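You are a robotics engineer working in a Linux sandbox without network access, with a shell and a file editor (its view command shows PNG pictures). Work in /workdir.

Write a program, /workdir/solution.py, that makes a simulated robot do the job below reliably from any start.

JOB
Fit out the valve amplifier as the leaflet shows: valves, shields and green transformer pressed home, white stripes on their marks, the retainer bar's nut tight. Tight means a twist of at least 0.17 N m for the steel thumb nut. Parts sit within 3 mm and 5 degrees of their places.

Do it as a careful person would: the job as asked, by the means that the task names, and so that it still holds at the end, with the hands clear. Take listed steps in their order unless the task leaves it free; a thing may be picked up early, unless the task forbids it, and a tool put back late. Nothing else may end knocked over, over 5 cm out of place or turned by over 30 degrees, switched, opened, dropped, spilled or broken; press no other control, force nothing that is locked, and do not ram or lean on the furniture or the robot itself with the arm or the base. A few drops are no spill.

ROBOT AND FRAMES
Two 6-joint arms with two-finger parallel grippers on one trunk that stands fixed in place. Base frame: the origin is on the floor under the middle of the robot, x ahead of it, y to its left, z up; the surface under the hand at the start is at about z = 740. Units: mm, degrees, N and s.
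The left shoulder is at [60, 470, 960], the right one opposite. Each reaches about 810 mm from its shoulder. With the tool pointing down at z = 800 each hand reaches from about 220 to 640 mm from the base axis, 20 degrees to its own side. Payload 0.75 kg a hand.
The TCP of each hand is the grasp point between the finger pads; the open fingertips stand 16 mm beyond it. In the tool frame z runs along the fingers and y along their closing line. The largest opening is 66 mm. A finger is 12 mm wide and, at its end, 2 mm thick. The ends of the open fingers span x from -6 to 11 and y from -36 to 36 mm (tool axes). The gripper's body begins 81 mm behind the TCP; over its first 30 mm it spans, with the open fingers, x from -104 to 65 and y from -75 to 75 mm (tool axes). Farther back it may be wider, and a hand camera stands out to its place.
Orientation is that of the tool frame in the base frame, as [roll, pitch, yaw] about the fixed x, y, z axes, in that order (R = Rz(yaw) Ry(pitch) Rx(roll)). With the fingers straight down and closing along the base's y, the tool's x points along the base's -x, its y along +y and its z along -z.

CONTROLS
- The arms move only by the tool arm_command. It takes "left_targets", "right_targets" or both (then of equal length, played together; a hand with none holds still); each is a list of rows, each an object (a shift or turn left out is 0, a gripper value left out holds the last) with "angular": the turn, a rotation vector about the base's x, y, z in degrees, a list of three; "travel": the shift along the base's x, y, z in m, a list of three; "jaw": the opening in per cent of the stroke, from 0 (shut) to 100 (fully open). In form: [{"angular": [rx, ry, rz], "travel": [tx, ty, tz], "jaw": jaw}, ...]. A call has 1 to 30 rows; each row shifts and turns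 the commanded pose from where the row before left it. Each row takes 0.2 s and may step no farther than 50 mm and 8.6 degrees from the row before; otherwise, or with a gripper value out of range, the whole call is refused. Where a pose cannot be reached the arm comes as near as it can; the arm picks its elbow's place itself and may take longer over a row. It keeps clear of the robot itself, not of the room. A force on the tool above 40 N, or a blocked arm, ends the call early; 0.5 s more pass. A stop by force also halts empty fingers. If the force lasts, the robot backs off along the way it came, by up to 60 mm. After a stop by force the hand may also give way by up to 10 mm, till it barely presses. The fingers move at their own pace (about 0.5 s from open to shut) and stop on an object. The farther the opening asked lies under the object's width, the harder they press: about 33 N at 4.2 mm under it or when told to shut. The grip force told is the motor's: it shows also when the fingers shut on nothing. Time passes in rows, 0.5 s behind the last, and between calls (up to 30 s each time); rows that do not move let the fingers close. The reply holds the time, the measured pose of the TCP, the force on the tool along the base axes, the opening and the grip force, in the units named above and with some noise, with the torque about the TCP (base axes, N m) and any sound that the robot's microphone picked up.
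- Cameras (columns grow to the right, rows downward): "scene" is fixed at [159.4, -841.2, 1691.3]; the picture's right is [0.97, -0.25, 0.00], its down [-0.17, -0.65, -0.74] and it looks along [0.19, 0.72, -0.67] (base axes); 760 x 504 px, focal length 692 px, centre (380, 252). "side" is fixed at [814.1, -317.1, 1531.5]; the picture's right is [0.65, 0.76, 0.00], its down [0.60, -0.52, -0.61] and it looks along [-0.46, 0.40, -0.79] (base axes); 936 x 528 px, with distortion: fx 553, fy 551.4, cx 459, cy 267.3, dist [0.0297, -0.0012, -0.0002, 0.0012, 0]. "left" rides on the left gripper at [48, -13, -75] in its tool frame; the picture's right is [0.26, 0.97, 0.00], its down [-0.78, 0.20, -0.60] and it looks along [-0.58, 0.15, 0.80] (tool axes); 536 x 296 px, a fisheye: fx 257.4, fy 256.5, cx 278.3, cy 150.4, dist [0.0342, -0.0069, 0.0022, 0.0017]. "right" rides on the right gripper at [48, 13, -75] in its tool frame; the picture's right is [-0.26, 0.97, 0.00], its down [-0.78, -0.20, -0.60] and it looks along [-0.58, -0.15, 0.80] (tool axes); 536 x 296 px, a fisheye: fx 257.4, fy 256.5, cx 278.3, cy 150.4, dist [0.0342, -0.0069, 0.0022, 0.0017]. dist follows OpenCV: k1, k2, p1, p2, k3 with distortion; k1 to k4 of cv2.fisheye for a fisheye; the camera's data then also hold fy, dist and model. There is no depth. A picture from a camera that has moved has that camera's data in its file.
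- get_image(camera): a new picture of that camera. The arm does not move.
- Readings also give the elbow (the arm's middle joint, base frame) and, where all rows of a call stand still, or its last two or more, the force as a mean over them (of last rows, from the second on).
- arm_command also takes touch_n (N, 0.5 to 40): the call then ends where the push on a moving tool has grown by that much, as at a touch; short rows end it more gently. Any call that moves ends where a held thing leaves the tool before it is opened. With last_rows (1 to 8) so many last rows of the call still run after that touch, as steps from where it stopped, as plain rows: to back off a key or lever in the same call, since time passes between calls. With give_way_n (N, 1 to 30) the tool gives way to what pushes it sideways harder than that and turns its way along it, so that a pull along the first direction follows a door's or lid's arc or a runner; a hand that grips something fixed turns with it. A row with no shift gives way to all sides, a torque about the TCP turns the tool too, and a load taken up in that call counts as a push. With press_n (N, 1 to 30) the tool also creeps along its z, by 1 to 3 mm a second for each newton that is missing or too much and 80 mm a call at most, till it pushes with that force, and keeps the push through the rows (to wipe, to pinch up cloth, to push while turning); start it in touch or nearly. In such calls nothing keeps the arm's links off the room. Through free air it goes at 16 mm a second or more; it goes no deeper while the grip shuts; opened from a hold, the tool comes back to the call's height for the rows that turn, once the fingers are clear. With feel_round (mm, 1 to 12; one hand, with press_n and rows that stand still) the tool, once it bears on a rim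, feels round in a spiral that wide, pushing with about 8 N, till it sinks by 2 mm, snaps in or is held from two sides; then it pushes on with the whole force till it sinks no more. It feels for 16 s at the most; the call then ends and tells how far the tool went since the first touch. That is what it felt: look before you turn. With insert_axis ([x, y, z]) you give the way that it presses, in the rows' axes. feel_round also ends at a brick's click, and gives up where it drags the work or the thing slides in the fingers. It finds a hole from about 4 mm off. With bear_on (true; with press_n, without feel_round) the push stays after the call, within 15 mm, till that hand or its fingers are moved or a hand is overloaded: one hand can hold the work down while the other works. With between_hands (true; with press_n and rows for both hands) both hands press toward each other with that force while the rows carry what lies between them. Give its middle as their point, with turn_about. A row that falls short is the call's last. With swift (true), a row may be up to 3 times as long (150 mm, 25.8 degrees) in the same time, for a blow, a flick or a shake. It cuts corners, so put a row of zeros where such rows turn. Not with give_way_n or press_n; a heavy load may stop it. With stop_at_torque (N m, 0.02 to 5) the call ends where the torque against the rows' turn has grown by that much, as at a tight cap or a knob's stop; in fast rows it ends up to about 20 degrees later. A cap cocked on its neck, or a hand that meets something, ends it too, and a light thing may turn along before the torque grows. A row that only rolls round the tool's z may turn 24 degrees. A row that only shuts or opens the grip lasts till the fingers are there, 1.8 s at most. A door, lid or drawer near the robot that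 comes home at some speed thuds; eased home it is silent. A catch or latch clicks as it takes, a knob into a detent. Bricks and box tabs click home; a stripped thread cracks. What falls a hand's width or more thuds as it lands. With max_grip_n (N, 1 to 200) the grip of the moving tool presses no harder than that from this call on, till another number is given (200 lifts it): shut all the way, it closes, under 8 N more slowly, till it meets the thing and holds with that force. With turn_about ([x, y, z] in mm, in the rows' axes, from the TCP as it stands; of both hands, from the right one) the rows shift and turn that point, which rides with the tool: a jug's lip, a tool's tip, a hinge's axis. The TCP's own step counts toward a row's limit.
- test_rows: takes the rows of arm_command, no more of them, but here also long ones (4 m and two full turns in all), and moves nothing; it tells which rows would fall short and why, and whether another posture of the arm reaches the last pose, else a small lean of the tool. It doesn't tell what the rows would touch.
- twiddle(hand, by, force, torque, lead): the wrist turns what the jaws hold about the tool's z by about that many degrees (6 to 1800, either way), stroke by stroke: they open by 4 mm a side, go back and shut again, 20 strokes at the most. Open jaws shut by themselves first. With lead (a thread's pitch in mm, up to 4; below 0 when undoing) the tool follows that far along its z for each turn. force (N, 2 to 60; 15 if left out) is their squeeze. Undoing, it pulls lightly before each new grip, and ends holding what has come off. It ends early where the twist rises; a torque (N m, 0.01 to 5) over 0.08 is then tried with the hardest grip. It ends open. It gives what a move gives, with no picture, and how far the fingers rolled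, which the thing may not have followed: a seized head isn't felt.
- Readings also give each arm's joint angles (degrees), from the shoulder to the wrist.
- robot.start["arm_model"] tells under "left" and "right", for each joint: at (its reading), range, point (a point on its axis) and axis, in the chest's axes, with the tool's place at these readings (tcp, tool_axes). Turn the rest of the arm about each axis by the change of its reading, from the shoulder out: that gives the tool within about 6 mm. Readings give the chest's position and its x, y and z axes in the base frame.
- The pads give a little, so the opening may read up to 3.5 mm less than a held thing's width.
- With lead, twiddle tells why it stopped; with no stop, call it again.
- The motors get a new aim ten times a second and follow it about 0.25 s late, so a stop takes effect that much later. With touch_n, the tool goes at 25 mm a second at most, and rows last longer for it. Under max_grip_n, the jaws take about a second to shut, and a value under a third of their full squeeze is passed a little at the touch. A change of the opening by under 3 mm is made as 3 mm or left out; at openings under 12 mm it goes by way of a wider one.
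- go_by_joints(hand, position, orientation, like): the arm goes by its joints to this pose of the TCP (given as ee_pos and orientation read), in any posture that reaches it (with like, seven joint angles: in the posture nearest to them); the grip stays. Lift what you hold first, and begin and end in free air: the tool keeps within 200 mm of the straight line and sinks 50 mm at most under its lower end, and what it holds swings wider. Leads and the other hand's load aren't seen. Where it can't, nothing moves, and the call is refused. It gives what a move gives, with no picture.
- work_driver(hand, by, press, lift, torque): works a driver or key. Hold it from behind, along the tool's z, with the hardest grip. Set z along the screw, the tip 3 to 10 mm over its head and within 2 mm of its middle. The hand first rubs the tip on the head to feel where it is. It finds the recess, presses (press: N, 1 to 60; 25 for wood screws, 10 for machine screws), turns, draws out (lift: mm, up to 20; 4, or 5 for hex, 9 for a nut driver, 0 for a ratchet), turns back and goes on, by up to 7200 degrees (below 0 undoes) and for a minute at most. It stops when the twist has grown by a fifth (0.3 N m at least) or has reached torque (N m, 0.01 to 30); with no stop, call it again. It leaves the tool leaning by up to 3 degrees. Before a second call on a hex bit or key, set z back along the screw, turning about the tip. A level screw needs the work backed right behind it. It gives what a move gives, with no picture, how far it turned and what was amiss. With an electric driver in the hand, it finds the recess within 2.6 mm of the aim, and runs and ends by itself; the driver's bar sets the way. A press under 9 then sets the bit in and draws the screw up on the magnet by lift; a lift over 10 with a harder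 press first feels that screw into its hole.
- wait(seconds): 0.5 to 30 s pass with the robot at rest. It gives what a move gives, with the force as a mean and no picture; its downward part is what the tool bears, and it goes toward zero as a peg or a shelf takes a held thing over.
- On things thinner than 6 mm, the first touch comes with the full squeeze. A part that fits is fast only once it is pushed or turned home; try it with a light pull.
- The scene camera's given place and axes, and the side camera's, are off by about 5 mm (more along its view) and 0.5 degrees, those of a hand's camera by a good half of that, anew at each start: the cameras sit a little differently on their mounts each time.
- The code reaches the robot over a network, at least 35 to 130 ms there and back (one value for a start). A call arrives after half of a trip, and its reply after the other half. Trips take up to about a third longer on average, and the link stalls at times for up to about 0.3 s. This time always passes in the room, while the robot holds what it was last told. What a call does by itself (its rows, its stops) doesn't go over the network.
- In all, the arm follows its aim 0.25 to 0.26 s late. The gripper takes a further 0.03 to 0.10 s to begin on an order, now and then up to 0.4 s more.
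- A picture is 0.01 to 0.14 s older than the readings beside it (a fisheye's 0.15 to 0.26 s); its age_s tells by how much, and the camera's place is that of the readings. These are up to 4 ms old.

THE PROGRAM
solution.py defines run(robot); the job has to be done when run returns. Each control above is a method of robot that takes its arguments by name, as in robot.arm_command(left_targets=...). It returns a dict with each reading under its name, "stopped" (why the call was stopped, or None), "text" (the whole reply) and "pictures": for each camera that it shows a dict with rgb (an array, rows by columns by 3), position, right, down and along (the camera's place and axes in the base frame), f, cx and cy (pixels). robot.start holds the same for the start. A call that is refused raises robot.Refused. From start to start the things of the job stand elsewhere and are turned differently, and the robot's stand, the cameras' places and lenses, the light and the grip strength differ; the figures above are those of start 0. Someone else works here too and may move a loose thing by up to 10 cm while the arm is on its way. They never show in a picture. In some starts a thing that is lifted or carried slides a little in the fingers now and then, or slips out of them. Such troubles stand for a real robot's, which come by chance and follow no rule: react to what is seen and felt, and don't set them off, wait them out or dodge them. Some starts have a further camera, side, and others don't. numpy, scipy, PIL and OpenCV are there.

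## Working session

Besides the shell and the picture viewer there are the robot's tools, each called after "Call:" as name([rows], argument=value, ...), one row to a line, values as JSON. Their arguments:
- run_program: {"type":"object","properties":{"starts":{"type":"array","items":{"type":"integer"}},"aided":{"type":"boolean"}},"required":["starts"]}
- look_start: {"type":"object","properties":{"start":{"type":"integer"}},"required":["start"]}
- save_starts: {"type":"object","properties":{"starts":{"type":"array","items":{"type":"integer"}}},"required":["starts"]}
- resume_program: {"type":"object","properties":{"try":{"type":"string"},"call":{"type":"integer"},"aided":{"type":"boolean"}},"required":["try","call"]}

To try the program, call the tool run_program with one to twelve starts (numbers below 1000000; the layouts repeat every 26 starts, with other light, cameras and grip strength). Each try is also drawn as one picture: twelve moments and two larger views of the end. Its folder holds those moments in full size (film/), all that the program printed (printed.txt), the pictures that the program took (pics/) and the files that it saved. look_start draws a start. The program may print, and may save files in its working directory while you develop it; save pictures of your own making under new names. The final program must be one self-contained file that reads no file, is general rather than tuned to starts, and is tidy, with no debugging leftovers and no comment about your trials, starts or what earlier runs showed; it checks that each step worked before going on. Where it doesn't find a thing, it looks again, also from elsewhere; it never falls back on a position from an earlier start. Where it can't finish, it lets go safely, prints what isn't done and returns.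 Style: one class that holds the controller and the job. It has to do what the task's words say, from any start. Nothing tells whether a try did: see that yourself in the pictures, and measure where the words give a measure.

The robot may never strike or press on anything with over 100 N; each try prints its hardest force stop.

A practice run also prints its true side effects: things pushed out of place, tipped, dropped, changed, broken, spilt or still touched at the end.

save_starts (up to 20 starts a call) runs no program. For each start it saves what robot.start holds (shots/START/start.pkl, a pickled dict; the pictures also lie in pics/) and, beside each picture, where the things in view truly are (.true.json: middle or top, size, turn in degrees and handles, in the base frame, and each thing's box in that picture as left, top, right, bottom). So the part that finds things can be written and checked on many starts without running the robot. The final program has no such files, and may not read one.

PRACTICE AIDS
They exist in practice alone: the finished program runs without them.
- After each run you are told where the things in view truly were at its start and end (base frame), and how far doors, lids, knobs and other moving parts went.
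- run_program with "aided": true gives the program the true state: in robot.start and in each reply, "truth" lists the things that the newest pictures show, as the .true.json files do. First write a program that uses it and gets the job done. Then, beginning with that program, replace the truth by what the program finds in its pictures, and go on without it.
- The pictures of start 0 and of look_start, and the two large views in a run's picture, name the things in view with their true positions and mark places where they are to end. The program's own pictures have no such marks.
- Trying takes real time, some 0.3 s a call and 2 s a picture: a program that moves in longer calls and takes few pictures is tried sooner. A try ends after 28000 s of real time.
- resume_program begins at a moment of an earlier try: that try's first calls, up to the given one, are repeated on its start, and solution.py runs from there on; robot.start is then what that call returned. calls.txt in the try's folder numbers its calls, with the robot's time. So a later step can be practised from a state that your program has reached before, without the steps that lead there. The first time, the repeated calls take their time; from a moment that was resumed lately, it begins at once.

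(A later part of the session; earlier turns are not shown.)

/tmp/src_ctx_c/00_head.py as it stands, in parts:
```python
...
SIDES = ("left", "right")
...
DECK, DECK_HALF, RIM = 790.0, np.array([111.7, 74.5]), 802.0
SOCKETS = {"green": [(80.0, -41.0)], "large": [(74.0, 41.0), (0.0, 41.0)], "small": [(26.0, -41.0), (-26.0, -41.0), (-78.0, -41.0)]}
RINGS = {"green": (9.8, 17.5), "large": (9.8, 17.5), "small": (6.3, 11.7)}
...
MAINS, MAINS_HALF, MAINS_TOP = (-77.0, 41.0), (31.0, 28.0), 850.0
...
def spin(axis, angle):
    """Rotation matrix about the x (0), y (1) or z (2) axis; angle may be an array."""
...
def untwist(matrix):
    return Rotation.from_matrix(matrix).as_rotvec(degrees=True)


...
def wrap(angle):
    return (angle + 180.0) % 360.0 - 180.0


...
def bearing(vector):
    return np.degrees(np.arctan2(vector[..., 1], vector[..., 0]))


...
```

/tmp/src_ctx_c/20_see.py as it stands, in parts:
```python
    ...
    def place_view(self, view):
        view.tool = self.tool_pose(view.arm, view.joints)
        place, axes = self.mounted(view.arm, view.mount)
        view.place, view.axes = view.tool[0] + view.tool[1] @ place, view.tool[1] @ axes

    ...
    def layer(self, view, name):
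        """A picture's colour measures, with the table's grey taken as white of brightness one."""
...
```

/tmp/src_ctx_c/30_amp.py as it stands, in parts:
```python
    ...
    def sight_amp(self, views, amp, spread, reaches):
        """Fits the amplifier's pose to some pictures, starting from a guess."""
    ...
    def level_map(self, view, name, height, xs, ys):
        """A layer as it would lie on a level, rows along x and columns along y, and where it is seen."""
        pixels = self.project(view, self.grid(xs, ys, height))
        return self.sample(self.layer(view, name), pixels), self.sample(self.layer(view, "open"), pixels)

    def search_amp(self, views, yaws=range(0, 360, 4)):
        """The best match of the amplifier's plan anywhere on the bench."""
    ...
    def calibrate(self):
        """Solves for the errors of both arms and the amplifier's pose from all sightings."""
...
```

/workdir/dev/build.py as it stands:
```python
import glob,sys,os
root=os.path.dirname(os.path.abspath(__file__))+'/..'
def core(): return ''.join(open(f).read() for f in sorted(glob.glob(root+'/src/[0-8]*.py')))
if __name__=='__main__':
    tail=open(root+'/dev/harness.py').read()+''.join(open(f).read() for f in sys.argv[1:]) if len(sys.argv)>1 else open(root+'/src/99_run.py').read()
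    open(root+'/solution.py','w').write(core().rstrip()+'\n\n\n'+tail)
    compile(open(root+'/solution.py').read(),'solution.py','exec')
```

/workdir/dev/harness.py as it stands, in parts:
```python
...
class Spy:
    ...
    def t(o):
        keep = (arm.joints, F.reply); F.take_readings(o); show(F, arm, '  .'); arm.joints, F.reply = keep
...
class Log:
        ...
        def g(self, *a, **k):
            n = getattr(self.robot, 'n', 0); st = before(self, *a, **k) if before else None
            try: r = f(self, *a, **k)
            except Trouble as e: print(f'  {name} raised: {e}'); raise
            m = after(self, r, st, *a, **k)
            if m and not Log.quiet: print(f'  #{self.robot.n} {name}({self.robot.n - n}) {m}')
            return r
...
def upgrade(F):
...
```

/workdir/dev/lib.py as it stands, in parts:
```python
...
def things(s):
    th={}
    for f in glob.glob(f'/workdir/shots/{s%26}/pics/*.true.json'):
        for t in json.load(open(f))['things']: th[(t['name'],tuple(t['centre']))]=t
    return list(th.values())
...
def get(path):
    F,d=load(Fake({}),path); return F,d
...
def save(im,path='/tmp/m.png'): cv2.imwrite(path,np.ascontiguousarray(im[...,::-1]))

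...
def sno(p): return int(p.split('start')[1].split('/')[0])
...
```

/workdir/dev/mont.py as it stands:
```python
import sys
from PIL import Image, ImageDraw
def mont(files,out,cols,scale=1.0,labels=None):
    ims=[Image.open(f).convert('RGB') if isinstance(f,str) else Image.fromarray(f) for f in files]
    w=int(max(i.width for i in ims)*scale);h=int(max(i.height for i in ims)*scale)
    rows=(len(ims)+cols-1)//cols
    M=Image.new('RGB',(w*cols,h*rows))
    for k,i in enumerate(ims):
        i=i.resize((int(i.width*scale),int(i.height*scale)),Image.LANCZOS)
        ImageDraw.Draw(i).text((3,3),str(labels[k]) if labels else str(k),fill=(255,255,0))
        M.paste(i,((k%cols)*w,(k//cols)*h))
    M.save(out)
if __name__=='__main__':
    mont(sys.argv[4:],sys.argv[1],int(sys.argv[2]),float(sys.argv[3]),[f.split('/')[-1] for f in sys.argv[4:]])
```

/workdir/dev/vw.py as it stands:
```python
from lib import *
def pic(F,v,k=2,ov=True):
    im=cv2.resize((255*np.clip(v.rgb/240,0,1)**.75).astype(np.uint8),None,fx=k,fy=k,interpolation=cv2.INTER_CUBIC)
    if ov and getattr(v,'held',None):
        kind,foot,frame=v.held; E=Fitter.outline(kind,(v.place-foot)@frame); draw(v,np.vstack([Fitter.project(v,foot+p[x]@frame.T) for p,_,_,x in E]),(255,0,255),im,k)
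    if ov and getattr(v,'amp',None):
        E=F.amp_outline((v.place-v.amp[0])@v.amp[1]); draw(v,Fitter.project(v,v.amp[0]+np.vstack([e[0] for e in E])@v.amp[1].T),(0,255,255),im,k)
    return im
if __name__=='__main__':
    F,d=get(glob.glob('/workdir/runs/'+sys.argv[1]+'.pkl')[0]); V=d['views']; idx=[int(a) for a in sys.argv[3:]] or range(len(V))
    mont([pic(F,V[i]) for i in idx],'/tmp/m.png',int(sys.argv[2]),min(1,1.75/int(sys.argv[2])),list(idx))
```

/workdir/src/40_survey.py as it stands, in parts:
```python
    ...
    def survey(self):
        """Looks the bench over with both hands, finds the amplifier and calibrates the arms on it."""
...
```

```bash
cd /workdir/dev; export PYTHONPATH=$PYTHONPATH:.; cat > t22.py <<'EOF'
from lib import *
for p in sys.argv[1:]:
    for f in sorted(glob.glob(f'/workdir/runs/{p}/survey.pkl')):
        F,d=get(f); upgrade(F); V=d['views']; s=sno(f)
        a=[t for t in things(s) if t['name']=='valve amplifier'][0]
        m=F.calibrate()
        nt=sum(len(x.tips) for x in F.arms.values()); ms=m[6*nt:].reshape(-1,6)
        print(f.split('/')[-2],'amp',F.amp[0][:2].round(0),round(bearing(F.amp[1][:,0]),1),'true',a['centre'][:2],a['yaw'],'n',[sum(g.view.arm is x for g in F.sightings) for x in F.arms.values()],'tips',[len(x.tips) for x in F.arms.values()],'rms',[round(float(np.sqrt(np.mean(ms[[g.view.arm is x for g in F.sightings]]**2))),2) for x in F.arms.values()])
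        for x in F.arms.values(): print('    ',x.side,x.error.round(1))
EOF
python3 t22.py '047_start*'
```

```text
047_start27 amp [496. 156.] 76.2 true [495.0, 150.0] 76.0 n [13, 0] tips [3, 3] rms [1.05, nan]
     left [-0.  -0.1  0.4 -2.   0.5  1.4  0.   0.1  0.7  3.1  1.4  5.9 -0.2  0.2 -0.3]
     right [ 0.   0.   0.   0.   0.   0.   0.   0.   0.  -4.2  2.9 -7.  -0.1 -0.  -0. ]
047_start29 amp [500. 117.] -88.6 true [502.0, 114.0] -89.0 n [13, 10] tips [3, 3] rms [0.81, 0.68]
     left [-0.9 -0.  -0.1  1.   1.3  0.6 -0.6  0.4  0.8  3.2  0.6  1.4 -0.2 -0.1  0.1]
     right [ 1.4  0.4 -0.7 -2.6 -1.1 -2.   0.3  0.1 -0.2 -1.   1.4  2.7  0.3 -0.   0.1]
047_start30 amp [442.  35.] -88.1 true [443.0, 32.0] -89.0 n [11, 11] tips [3, 3] rms [1.02, 0.66]
     left [-0.7 -0.2  0.4  0.3  0.7 -3.1 -0.5  0.5  0.3  0.5 -1.5  1.4  0.   0.1 -0. ]
     right [ 1.3  0.2 -0.4 -1.7 -1.5 -1.4 -0.3 -0.4  0.6 -0.5 -0.6 -3.9 -0.1  0.1  0.1]
047_start31 amp [469.  -8.] 87.7 true [471.0, -9.0] 88.0 n [12, 11] tips [3, 3] rms [0.93, 0.69]
     left [-0.5 -0.2  0.4  0.8  1.  -1.8 -0.4 -0.4  0.6 -1.   2.9 -3.5  0.2 -0.2  0.3]
     right [-0.8  0.  -0.1  2.7  1.2 -2.4  0.  -0.5  0.3 -1.6  2.9  2.7 -0.1 -0.1  0.1]
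047_start35 amp [443.  87.] -92.8 true [451.0, 86.0] -93.0 n [11, 10] tips [3, 3] rms [0.71, 0.96]
     left [ 0.   0.1  0.1 -0.5  2.5  3.3  0.1  0.  -0.2 -3.1  0.8  6.1 -0.   0.2 -0.1]
     right [-0.9 -0.5  0.7  2.9  2.  -3.  -0.3 -0.7  0.3  1.5 -1.5 -4.8  0.1  0.2 -0. ]
047_start36 amp [546. -43.] -13.5 true [549.0, -38.0] -13.0 n [10, 13] tips [3, 3] rms [0.71, 0.76]
     left [ 1.2  0.6 -0.5 -2.  -0.6  2.3 -0.1  0.4 -0.1 -2.1  1.6  3.9 -0.   0.2  0.3]
     right [ 0.5 -0.   0.1 -3.   1.6  0.1 -0.2  0.2  0.1 -1.   0.4 -5.6  0.2  0.2  0.1]
047_start37 amp [521. 129.] -64.5 true [516.0, 127.0] -65.0 n [14, 10] tips [3, 3] rms [0.84, 0.65]
     left [-0.6  0.1 -0.2  0.5 -0.8 -1.7 -0.5  0.7  0.2 -0.   1.8  0.5  0.1 -0.1  0. ]
     right [ 1.1  0.5 -0.8 -2.4 -2.6  1.4 -0.3  0.3  0.4 -2.7  0.3 -0.9  0.1 -0.5 -0.2]
047_start38 amp [489. 116.] -90.0 true [490.0, 116.0] -90.0 n [12, 11] tips [3, 3] rms [0.81, 0.6]
     left [-0.3 -0.2  0.4  0.7 -0.3 -3.4  0.2 -0.7  1.  -1.  -2.5  0.2 -0.2  0.  -0. ]
     right [-0.9 -0.3  0.3  2.8  0.1 -1.9 -0.2 -0.3  0.1  2.3 -2.3  1.2 -0.2 -0.2 -0.1]
047_start40 amp [508.  33.] -82.6 true [511.0, 34.0] -82.0 n [14, 14] tips [3, 3] rms [0.63, 0.65]
     left [-0.2  0.  -0.2  1.   0.8 -3.7 -0.2 -0.1  1.2  1.6  0.7 -3.   0.1  0.1  0.3]
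     right [-0.2 -0.   0.2  0.1  0.8 -0.6  0.2 -0.  -0.5  1.  -2.5 -2.5  0.  -0.1  0.1]
numpy/_core/fromnumeric.py:3860: RuntimeWarning: Mean of empty slice.
  return _methods._mean(a, axis=axis, dtype=dtype,
numpy/_core/_methods.py:144: RuntimeWarning: invalid value encountered in scalar divide
  ret = ret.dtype.type(ret / rcount)
```

```bash
cd /workdir/dev; export PYTHONPATH=$PYTHONPATH:.; cat > t23.py <<'EOF'
from lib import *
F,d=get('/workdir/runs/047_start27/survey.pkl'); V=d['views']; print(len(V))
R=[v for v in V if v.arm.side=='right']; L=[v for v in V if v.arm.side=='left']
a=F.search_amp(R[:12]); print(a[0],bearing(a[1][:,0]))
a=F.search_amp(L[:12]); print(a[0],bearing(a[1][:,0]))
from vw import pic
mont([pic(F,v,1) for v in R],'/tmp/m.png',4,.8,list(range(len(R))))
EOF
python3 t23.py
```

```text
32
[491. 141. 790.] 76.0
[497. 156. 790.] 76.0
```

View /tmp/m.png

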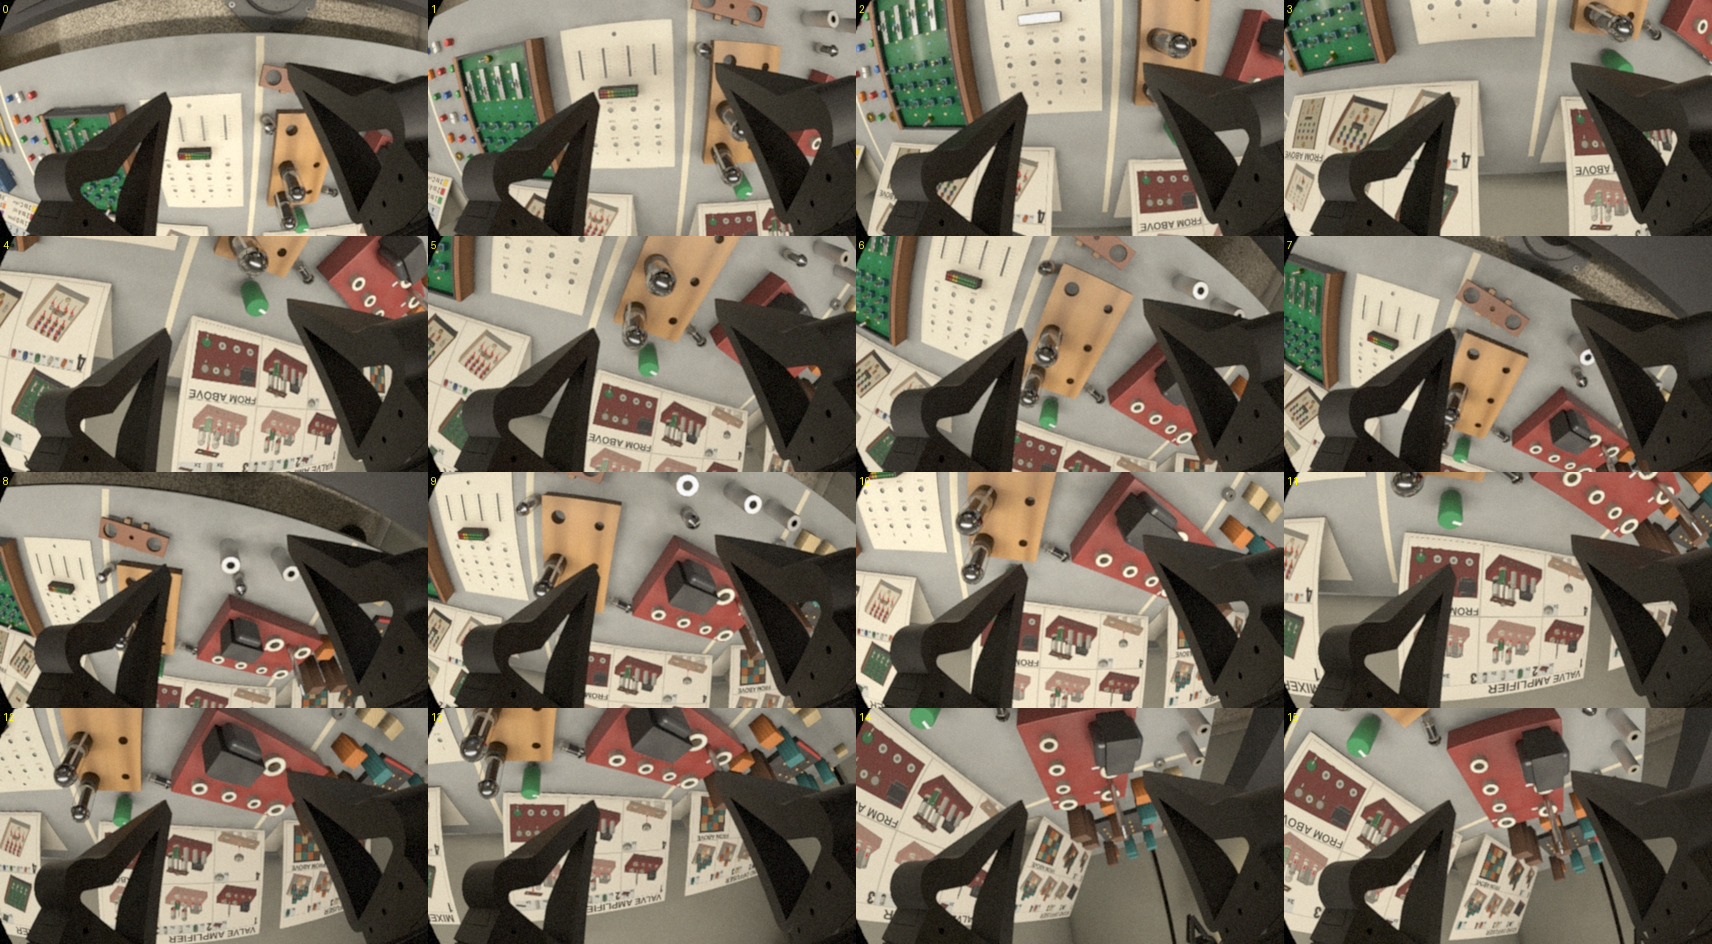

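```bash
cd /workdir/dev; export PYTHONPATH=$PYTHONPATH:.; cat > t23.py <<'EOF'
from lib import *
F,d=get('/workdir/runs/047_start27/survey.pkl'); V=d['views']; upgrade(F); F.parts=[]
from vw import pic
ims=[]
for side in SIDES:
  R=[v for v in V if v.arm.side==side]
  amp=F.search_amp(R[:12]); F.amp=amp
  for i,view in enumerate(R):
    guess = F.search_amp([view], bearing(amp[1][:, 0]) + np.arange(-8.0, 9.0, 4.0))
    g = F.sight_amp([view], guess, (10, 3), (6, 3, 2, 1.5))
    print(side,i,guess[0][:2],'%.2f'%g.share,g.count,(g.amp[0]-amp[0]).round(1),untwist(g.amp[1]@amp[1].T).round(1),F.layer(view,'grey'))
    view.amp=g.amp
    if side=='right' and i in(9,12,14,15): ims.append(pic(F,view,2))
mont(ims,'/tmp/m.png',2,.85)
EOF
python3 t23.py
```

```text
left 0 [497. 156.] 0.94 252 [-1.2 -0.4  0.2] [-0.3  0.   0. ] [154.56 150.89 141.33]
left 1 [494. 156.] 0.94 247 [-1.6  0.1 -0.2] [-0.2  0.1  0.1] [156.44 151.83 142.11]
left 2 [497. 156.] 0.84 182 [-1.   0.3 -0.3] [0.2 0.7 0. ] [156.11 150.67 139.78]
left 3 [497. 156.] 0.91 163 [-0.5  0.3 -1.4] [-0.2 -0.4  0.3] [147.44 142.33 131.44]
left 4 [497. 156.] 0.92 114 [-1.  -0.1 -1. ] [-0.6 -0.3  0.2] [134.44 130.   119.67]
left 5 [497. 156.] 0.92 227 [-1.4 -0.2  0.4] [-0.1  0.4  0.2] [168.67 163.22 152.89]
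left 6 [494. 156.] 0.94 208 [-1.3 -0.8  0.5] [-0.1  0.2  0.3] [143.78 139.33 129.  ]
left 7 [494. 156.] 0.98 100 [-2.3 -0.6  2.6] [0.1 0.2 0.1] [146.78 142.78 133.22]
left 8 [467. 147.] 0.16 18 [-39.8  -6.8  10.1] [2.4 1.  2.2] [146.78 143.   134.  ]
left 9 [494. 156.] 0.92 160 [-2.  -0.8  0.6] [0.1 0.3 0.3] [137.56 133.22 123.78]
left 10 [497. 156.] 0.92 216 [-1.2 -0.2  0.5] [0.  0.2 0.3] [154.78 150.   139.56]
left 11 [ 623. -240.] 0.12 11 [ 129.9 -387.1   -1.5] [ 2.1 -0.8 -7.4] [147.22 143.22 133.72]
left 12 [497. 156.] 0.92 207 [-1.   0.4  0. ] [0.  0.2 0.3] [143.78 139.39 129.56]
left 13 [497. 156.] 0.97 210 [-1.6 -0.3  0.4] [-0.3  0.1  0.1] [76.5  72.22 67.89]
left 14 [494. 156.] 0.91 214 [-1.3 -0.6 -0.4] [-0.2  0.2  0.2] [152.22 147.33 138.  ]
left 15 [497. 156.] 0.88 246 [-1.1 -0.8 -0.1] [-0.1  0.   0.2] [160.11 155.56 145.11]
right 0 [350.  -6.] 0.25 5 [-140.8 -145.2    0.8] [-0.1  0.2  7.5] [149.67 145.   131.  ]
right 1 [455. -12.] 0.12 3 [ -36.3 -156.8   -1.2] [-0.1 -1.4 11.8] [139.56 134.67 121.22]
right 2 [482.  96.] 0.05 1 [ -7.5 -40.4   3.9] [-0.6  0.1 -3.9] [134.89 130.28 116.94]
right 3 [476.  90.] 0.44 23 [-11.2 -48.2   0.1] [0.2 1.1 1.8] [128.89 124.67 111.  ]
right 4 [473.  78.] 0.47 72 [-14.3 -54.6  -7.8] [-2.4  0.9  0.8] [135.78 131.44 117.61]
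right 5 [485.  84.] 0.12 5 [-12.  -54.7  -1.2] [-0.1  0.2 -7.3] [135.89 130.67 117.78]
right 6 [476.  93.] 0.52 108 [ -7.2 -43.  -11.5] [ 0.7 -0.4  2.9] [134.67 130.   116.78]
right 7 [485. 144.] 0.90 216 [ 1.5  8.3 -6.8] [-1.6 -0.6  1.7] [127.67 123.11 110.78]
right 8 [497. 147.] 0.89 211 [ 7.7  9.2 -2.7] [-1.5 -1.3  1.5] [141.33 136.67 123.67]
right 9 [491. 141.] 0.94 218 [ 5.3  5.4 -5. ] [-2.  -0.7  1.5] [135.56 130.78 117.44]
right 10 [491. 135.] 0.94 180 [ 5.7  2.3 -7.6] [-2.3 -0.5  1.5] [146.56 141.17 126.44]
right 11 [491. 135.] 0.92 218 [  3.4   1.7 -12.2] [-2.2 -0.6  1.5] [142.33 137.44 124.  ]
right 12 [494. 141.] 0.99 240 [ 7.2  2.8 -4.5] [-2.6 -1.   1. ] [128.56 124.06 111.67]
right 13 [491. 138.] 0.91 233 [ 6.5  4.8 -5.4] [-2.5 -1.2  1.4] [131.72 127.17 114.06]
right 14 [491. 135.] 0.93 239 [  3.9   5.3 -11.5] [-1.9 -1.   1.6] [141.89 137.   123.89]
right 15 [491. 129.] 0.93 249 [  3.8   5.  -10.5] [-2.  -0.8  1.6] [144.   139.56 125.89]
```

View /tmp/m.png

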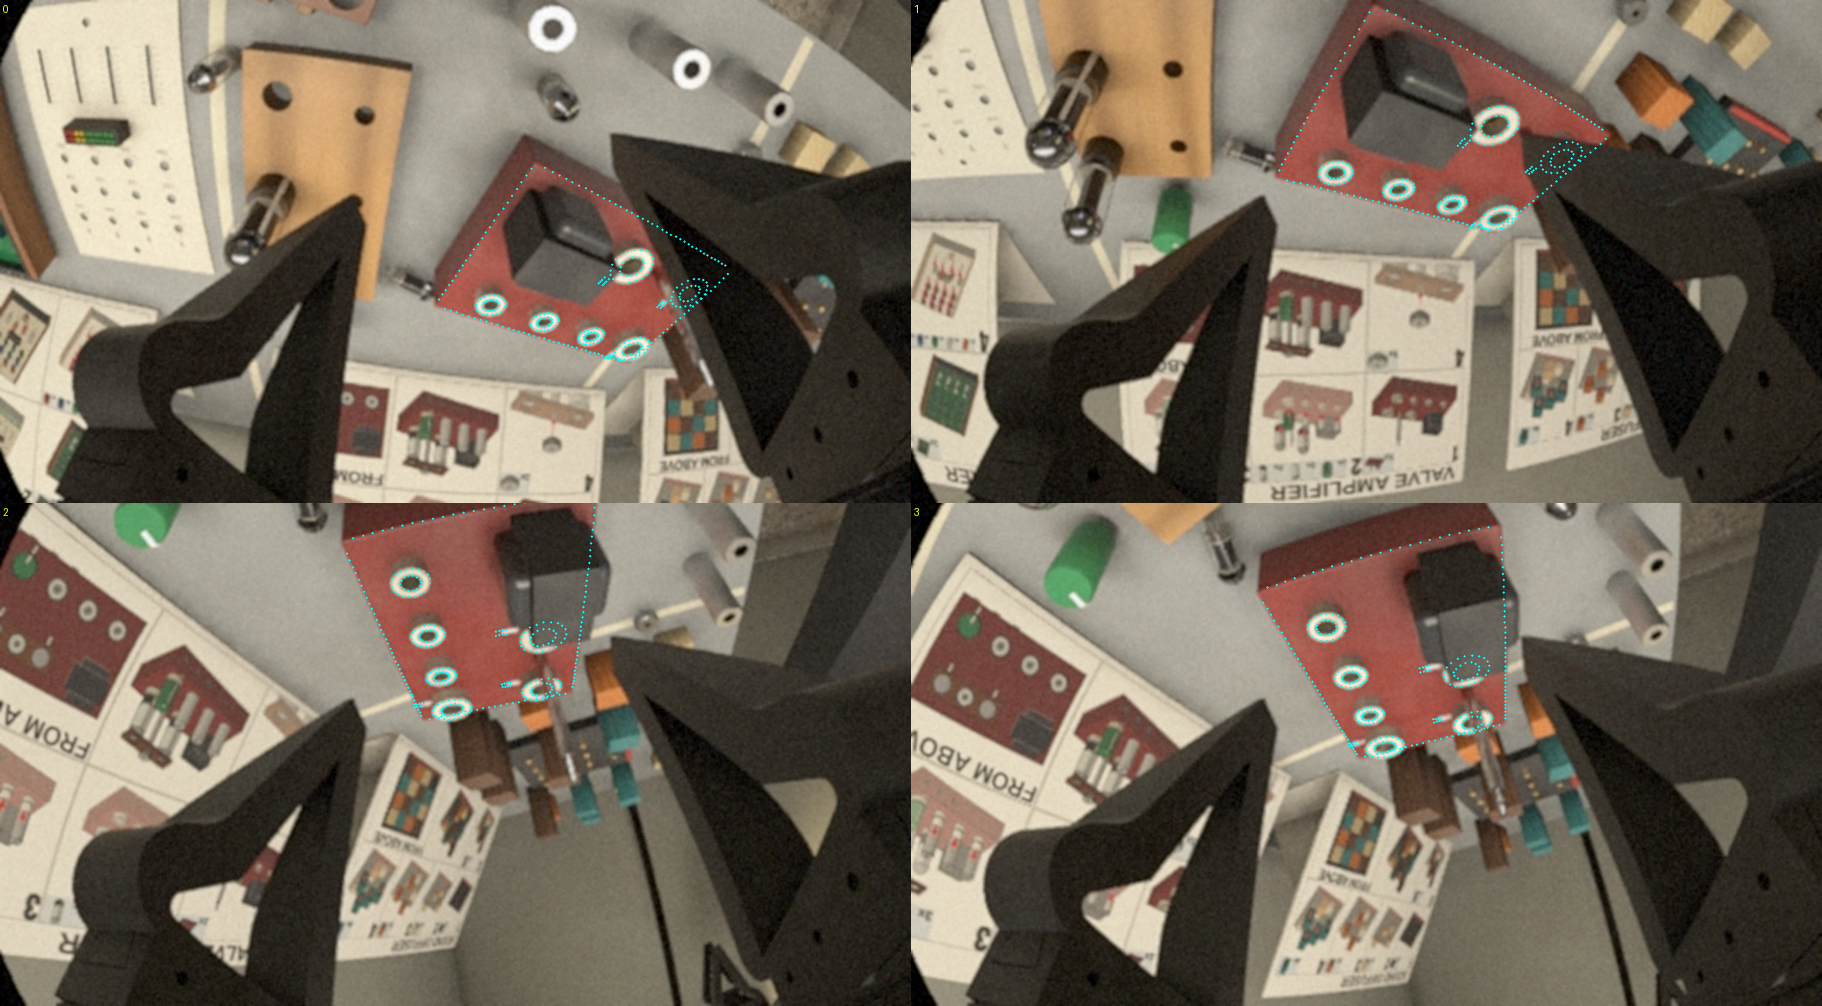

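```bash
cd /workdir/dev; export PYTHONPATH=$PYTHONPATH:.; cat > t23.py <<'EOF'
from lib import *
def scores(self,views,yaws=range(0,360,4)):
        xs, ys, near = np.arange(200.0, 800.0, 3.0), np.arange(-450.0, 450.0, 3.0), np.arange(-150.0, 151.0, 3.0)
        maps = np.zeros((len(xs), len(ys), 3), np.float32)
        for view in views:
            for index, (name, height, level, gain) in enumerate((("red", DECK, 0.3, 5.0), ("white", RIM, 1.1, 4.0), ("light", DECK + 20, 0.45, 6.0))):
                values, seen = self.level_map(view, name, height, xs, ys)
                maps[..., index] += np.clip((values - level) * gain, -1, 1) * seen
        out=[]
        for yaw in yaws:
            local = np.stack(np.meshgrid(near, near, indexing="ij"), -1) @ spin(2, yaw)[:2, :2]
            beyond = np.max(np.abs(local) - DECK_HALF, axis=-1)
            mains = np.max(np.abs(local - MAINS) - MAINS_HALF, axis=-1) < 0
            plan = np.zeros(local.shape[:2] + (3,), np.float32)
            plan[..., 0] = (beyond < 0) * ~mains - 1.5 * ((beyond > 0) & (beyond < 15))
            plan[..., 2] = -1.0 * mains
            for kind, spots in SOCKETS.items():
                for spot in spots:
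                    off = np.linalg.norm(local - spot, axis=-1) - RINGS[kind][1]
                    plan[off < 0, 0] = -1.0
                    plan[(off < 0) & (off > -6), 1] = 2.0
            _, score, _, (column, row) = cv2.minMaxLoc(cv2.matchTemplate(maps, plan, cv2.TM_CCORR))
            out.append((score,xs[row]+150,ys[column]+150,yaw))
        return np.array(out),maps
for f in sorted(glob.glob('/workdir/runs/047_start*/survey.pkl')):
  F,d=get(f); V=d['views']; upgrade(F); F.parts=[]; yaw=bearing(F.amp[1][:,0]); F.middle=0
  for side in SIDES:
    arm=F.arms[side]; arm.error[:]=0
    R=[v for v in V if v.arm.side==side][:12]
    for v in R: F.place_view(v)
    o,maps=scores(F,R); good=np.abs(wrap(o[:,3]-yaw))<20
    print(sno(f),side,o[good][o[good,0].argmax()].round(),o[~good][o[~good,0].argmax()].round())
    if sno(f)==27: save(np.clip(128+25*maps,0,255).astype(np.uint8).repeat(3,0).repeat(3,1),f'/tmp/{side}.png')
EOF
python3 t23.py
```

```text
27 left [19096.   488.   138.    76.] [9560.  467.  180.  352.]
27 right [8982.  479.   99.   76.] [6240.  497.  105.   56.]
29 left [25350.   503.   105.   272.] [12770.   503.   105.    92.]
29 right [15406.   497.    93.   268.] [9026.  497.   87.   88.]
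30 left [18005.   449.    30.   272.] [9500.  449.   33.   92.]
30 right [18753.   440.    18.   268.] [11393.   440.     9.    88.]
31 left [19861.   479.    -9.    88.] [8604.  452.   27.   12.]
31 right [14919.   482.    -9.    88.] [8638.  458.   30.   12.]
35 left [17033.   449.    66.   268.] [9447.  449.   66.   84.]
35 right [15583.   473.    90.   268.] [7834.  470.   72.   88.]
36 left [17028.   539.   -39.   348.] [9373.  533.  -39.  168.]
36 right [19823.   548.   -27.   348.] [9963.  533.  -27.  164.]
37 left [25835.   512.   135.   296.] [12745.   512.   138.   116.]
37 right [14674.   494.   111.   296.] [9350.  485.   90.  316.]
38 left [21230.   494.   123.   272.] [11297.   494.   126.    92.]
38 right [15926.   500.   111.   272.] [8573.  512.   90.  296.]
40 left [19441.   518.    39.   280.] [10550.   518.    42.   100.]
40 right [25426.   518.    39.   276.] [10872.   527.    21.   304.]
```

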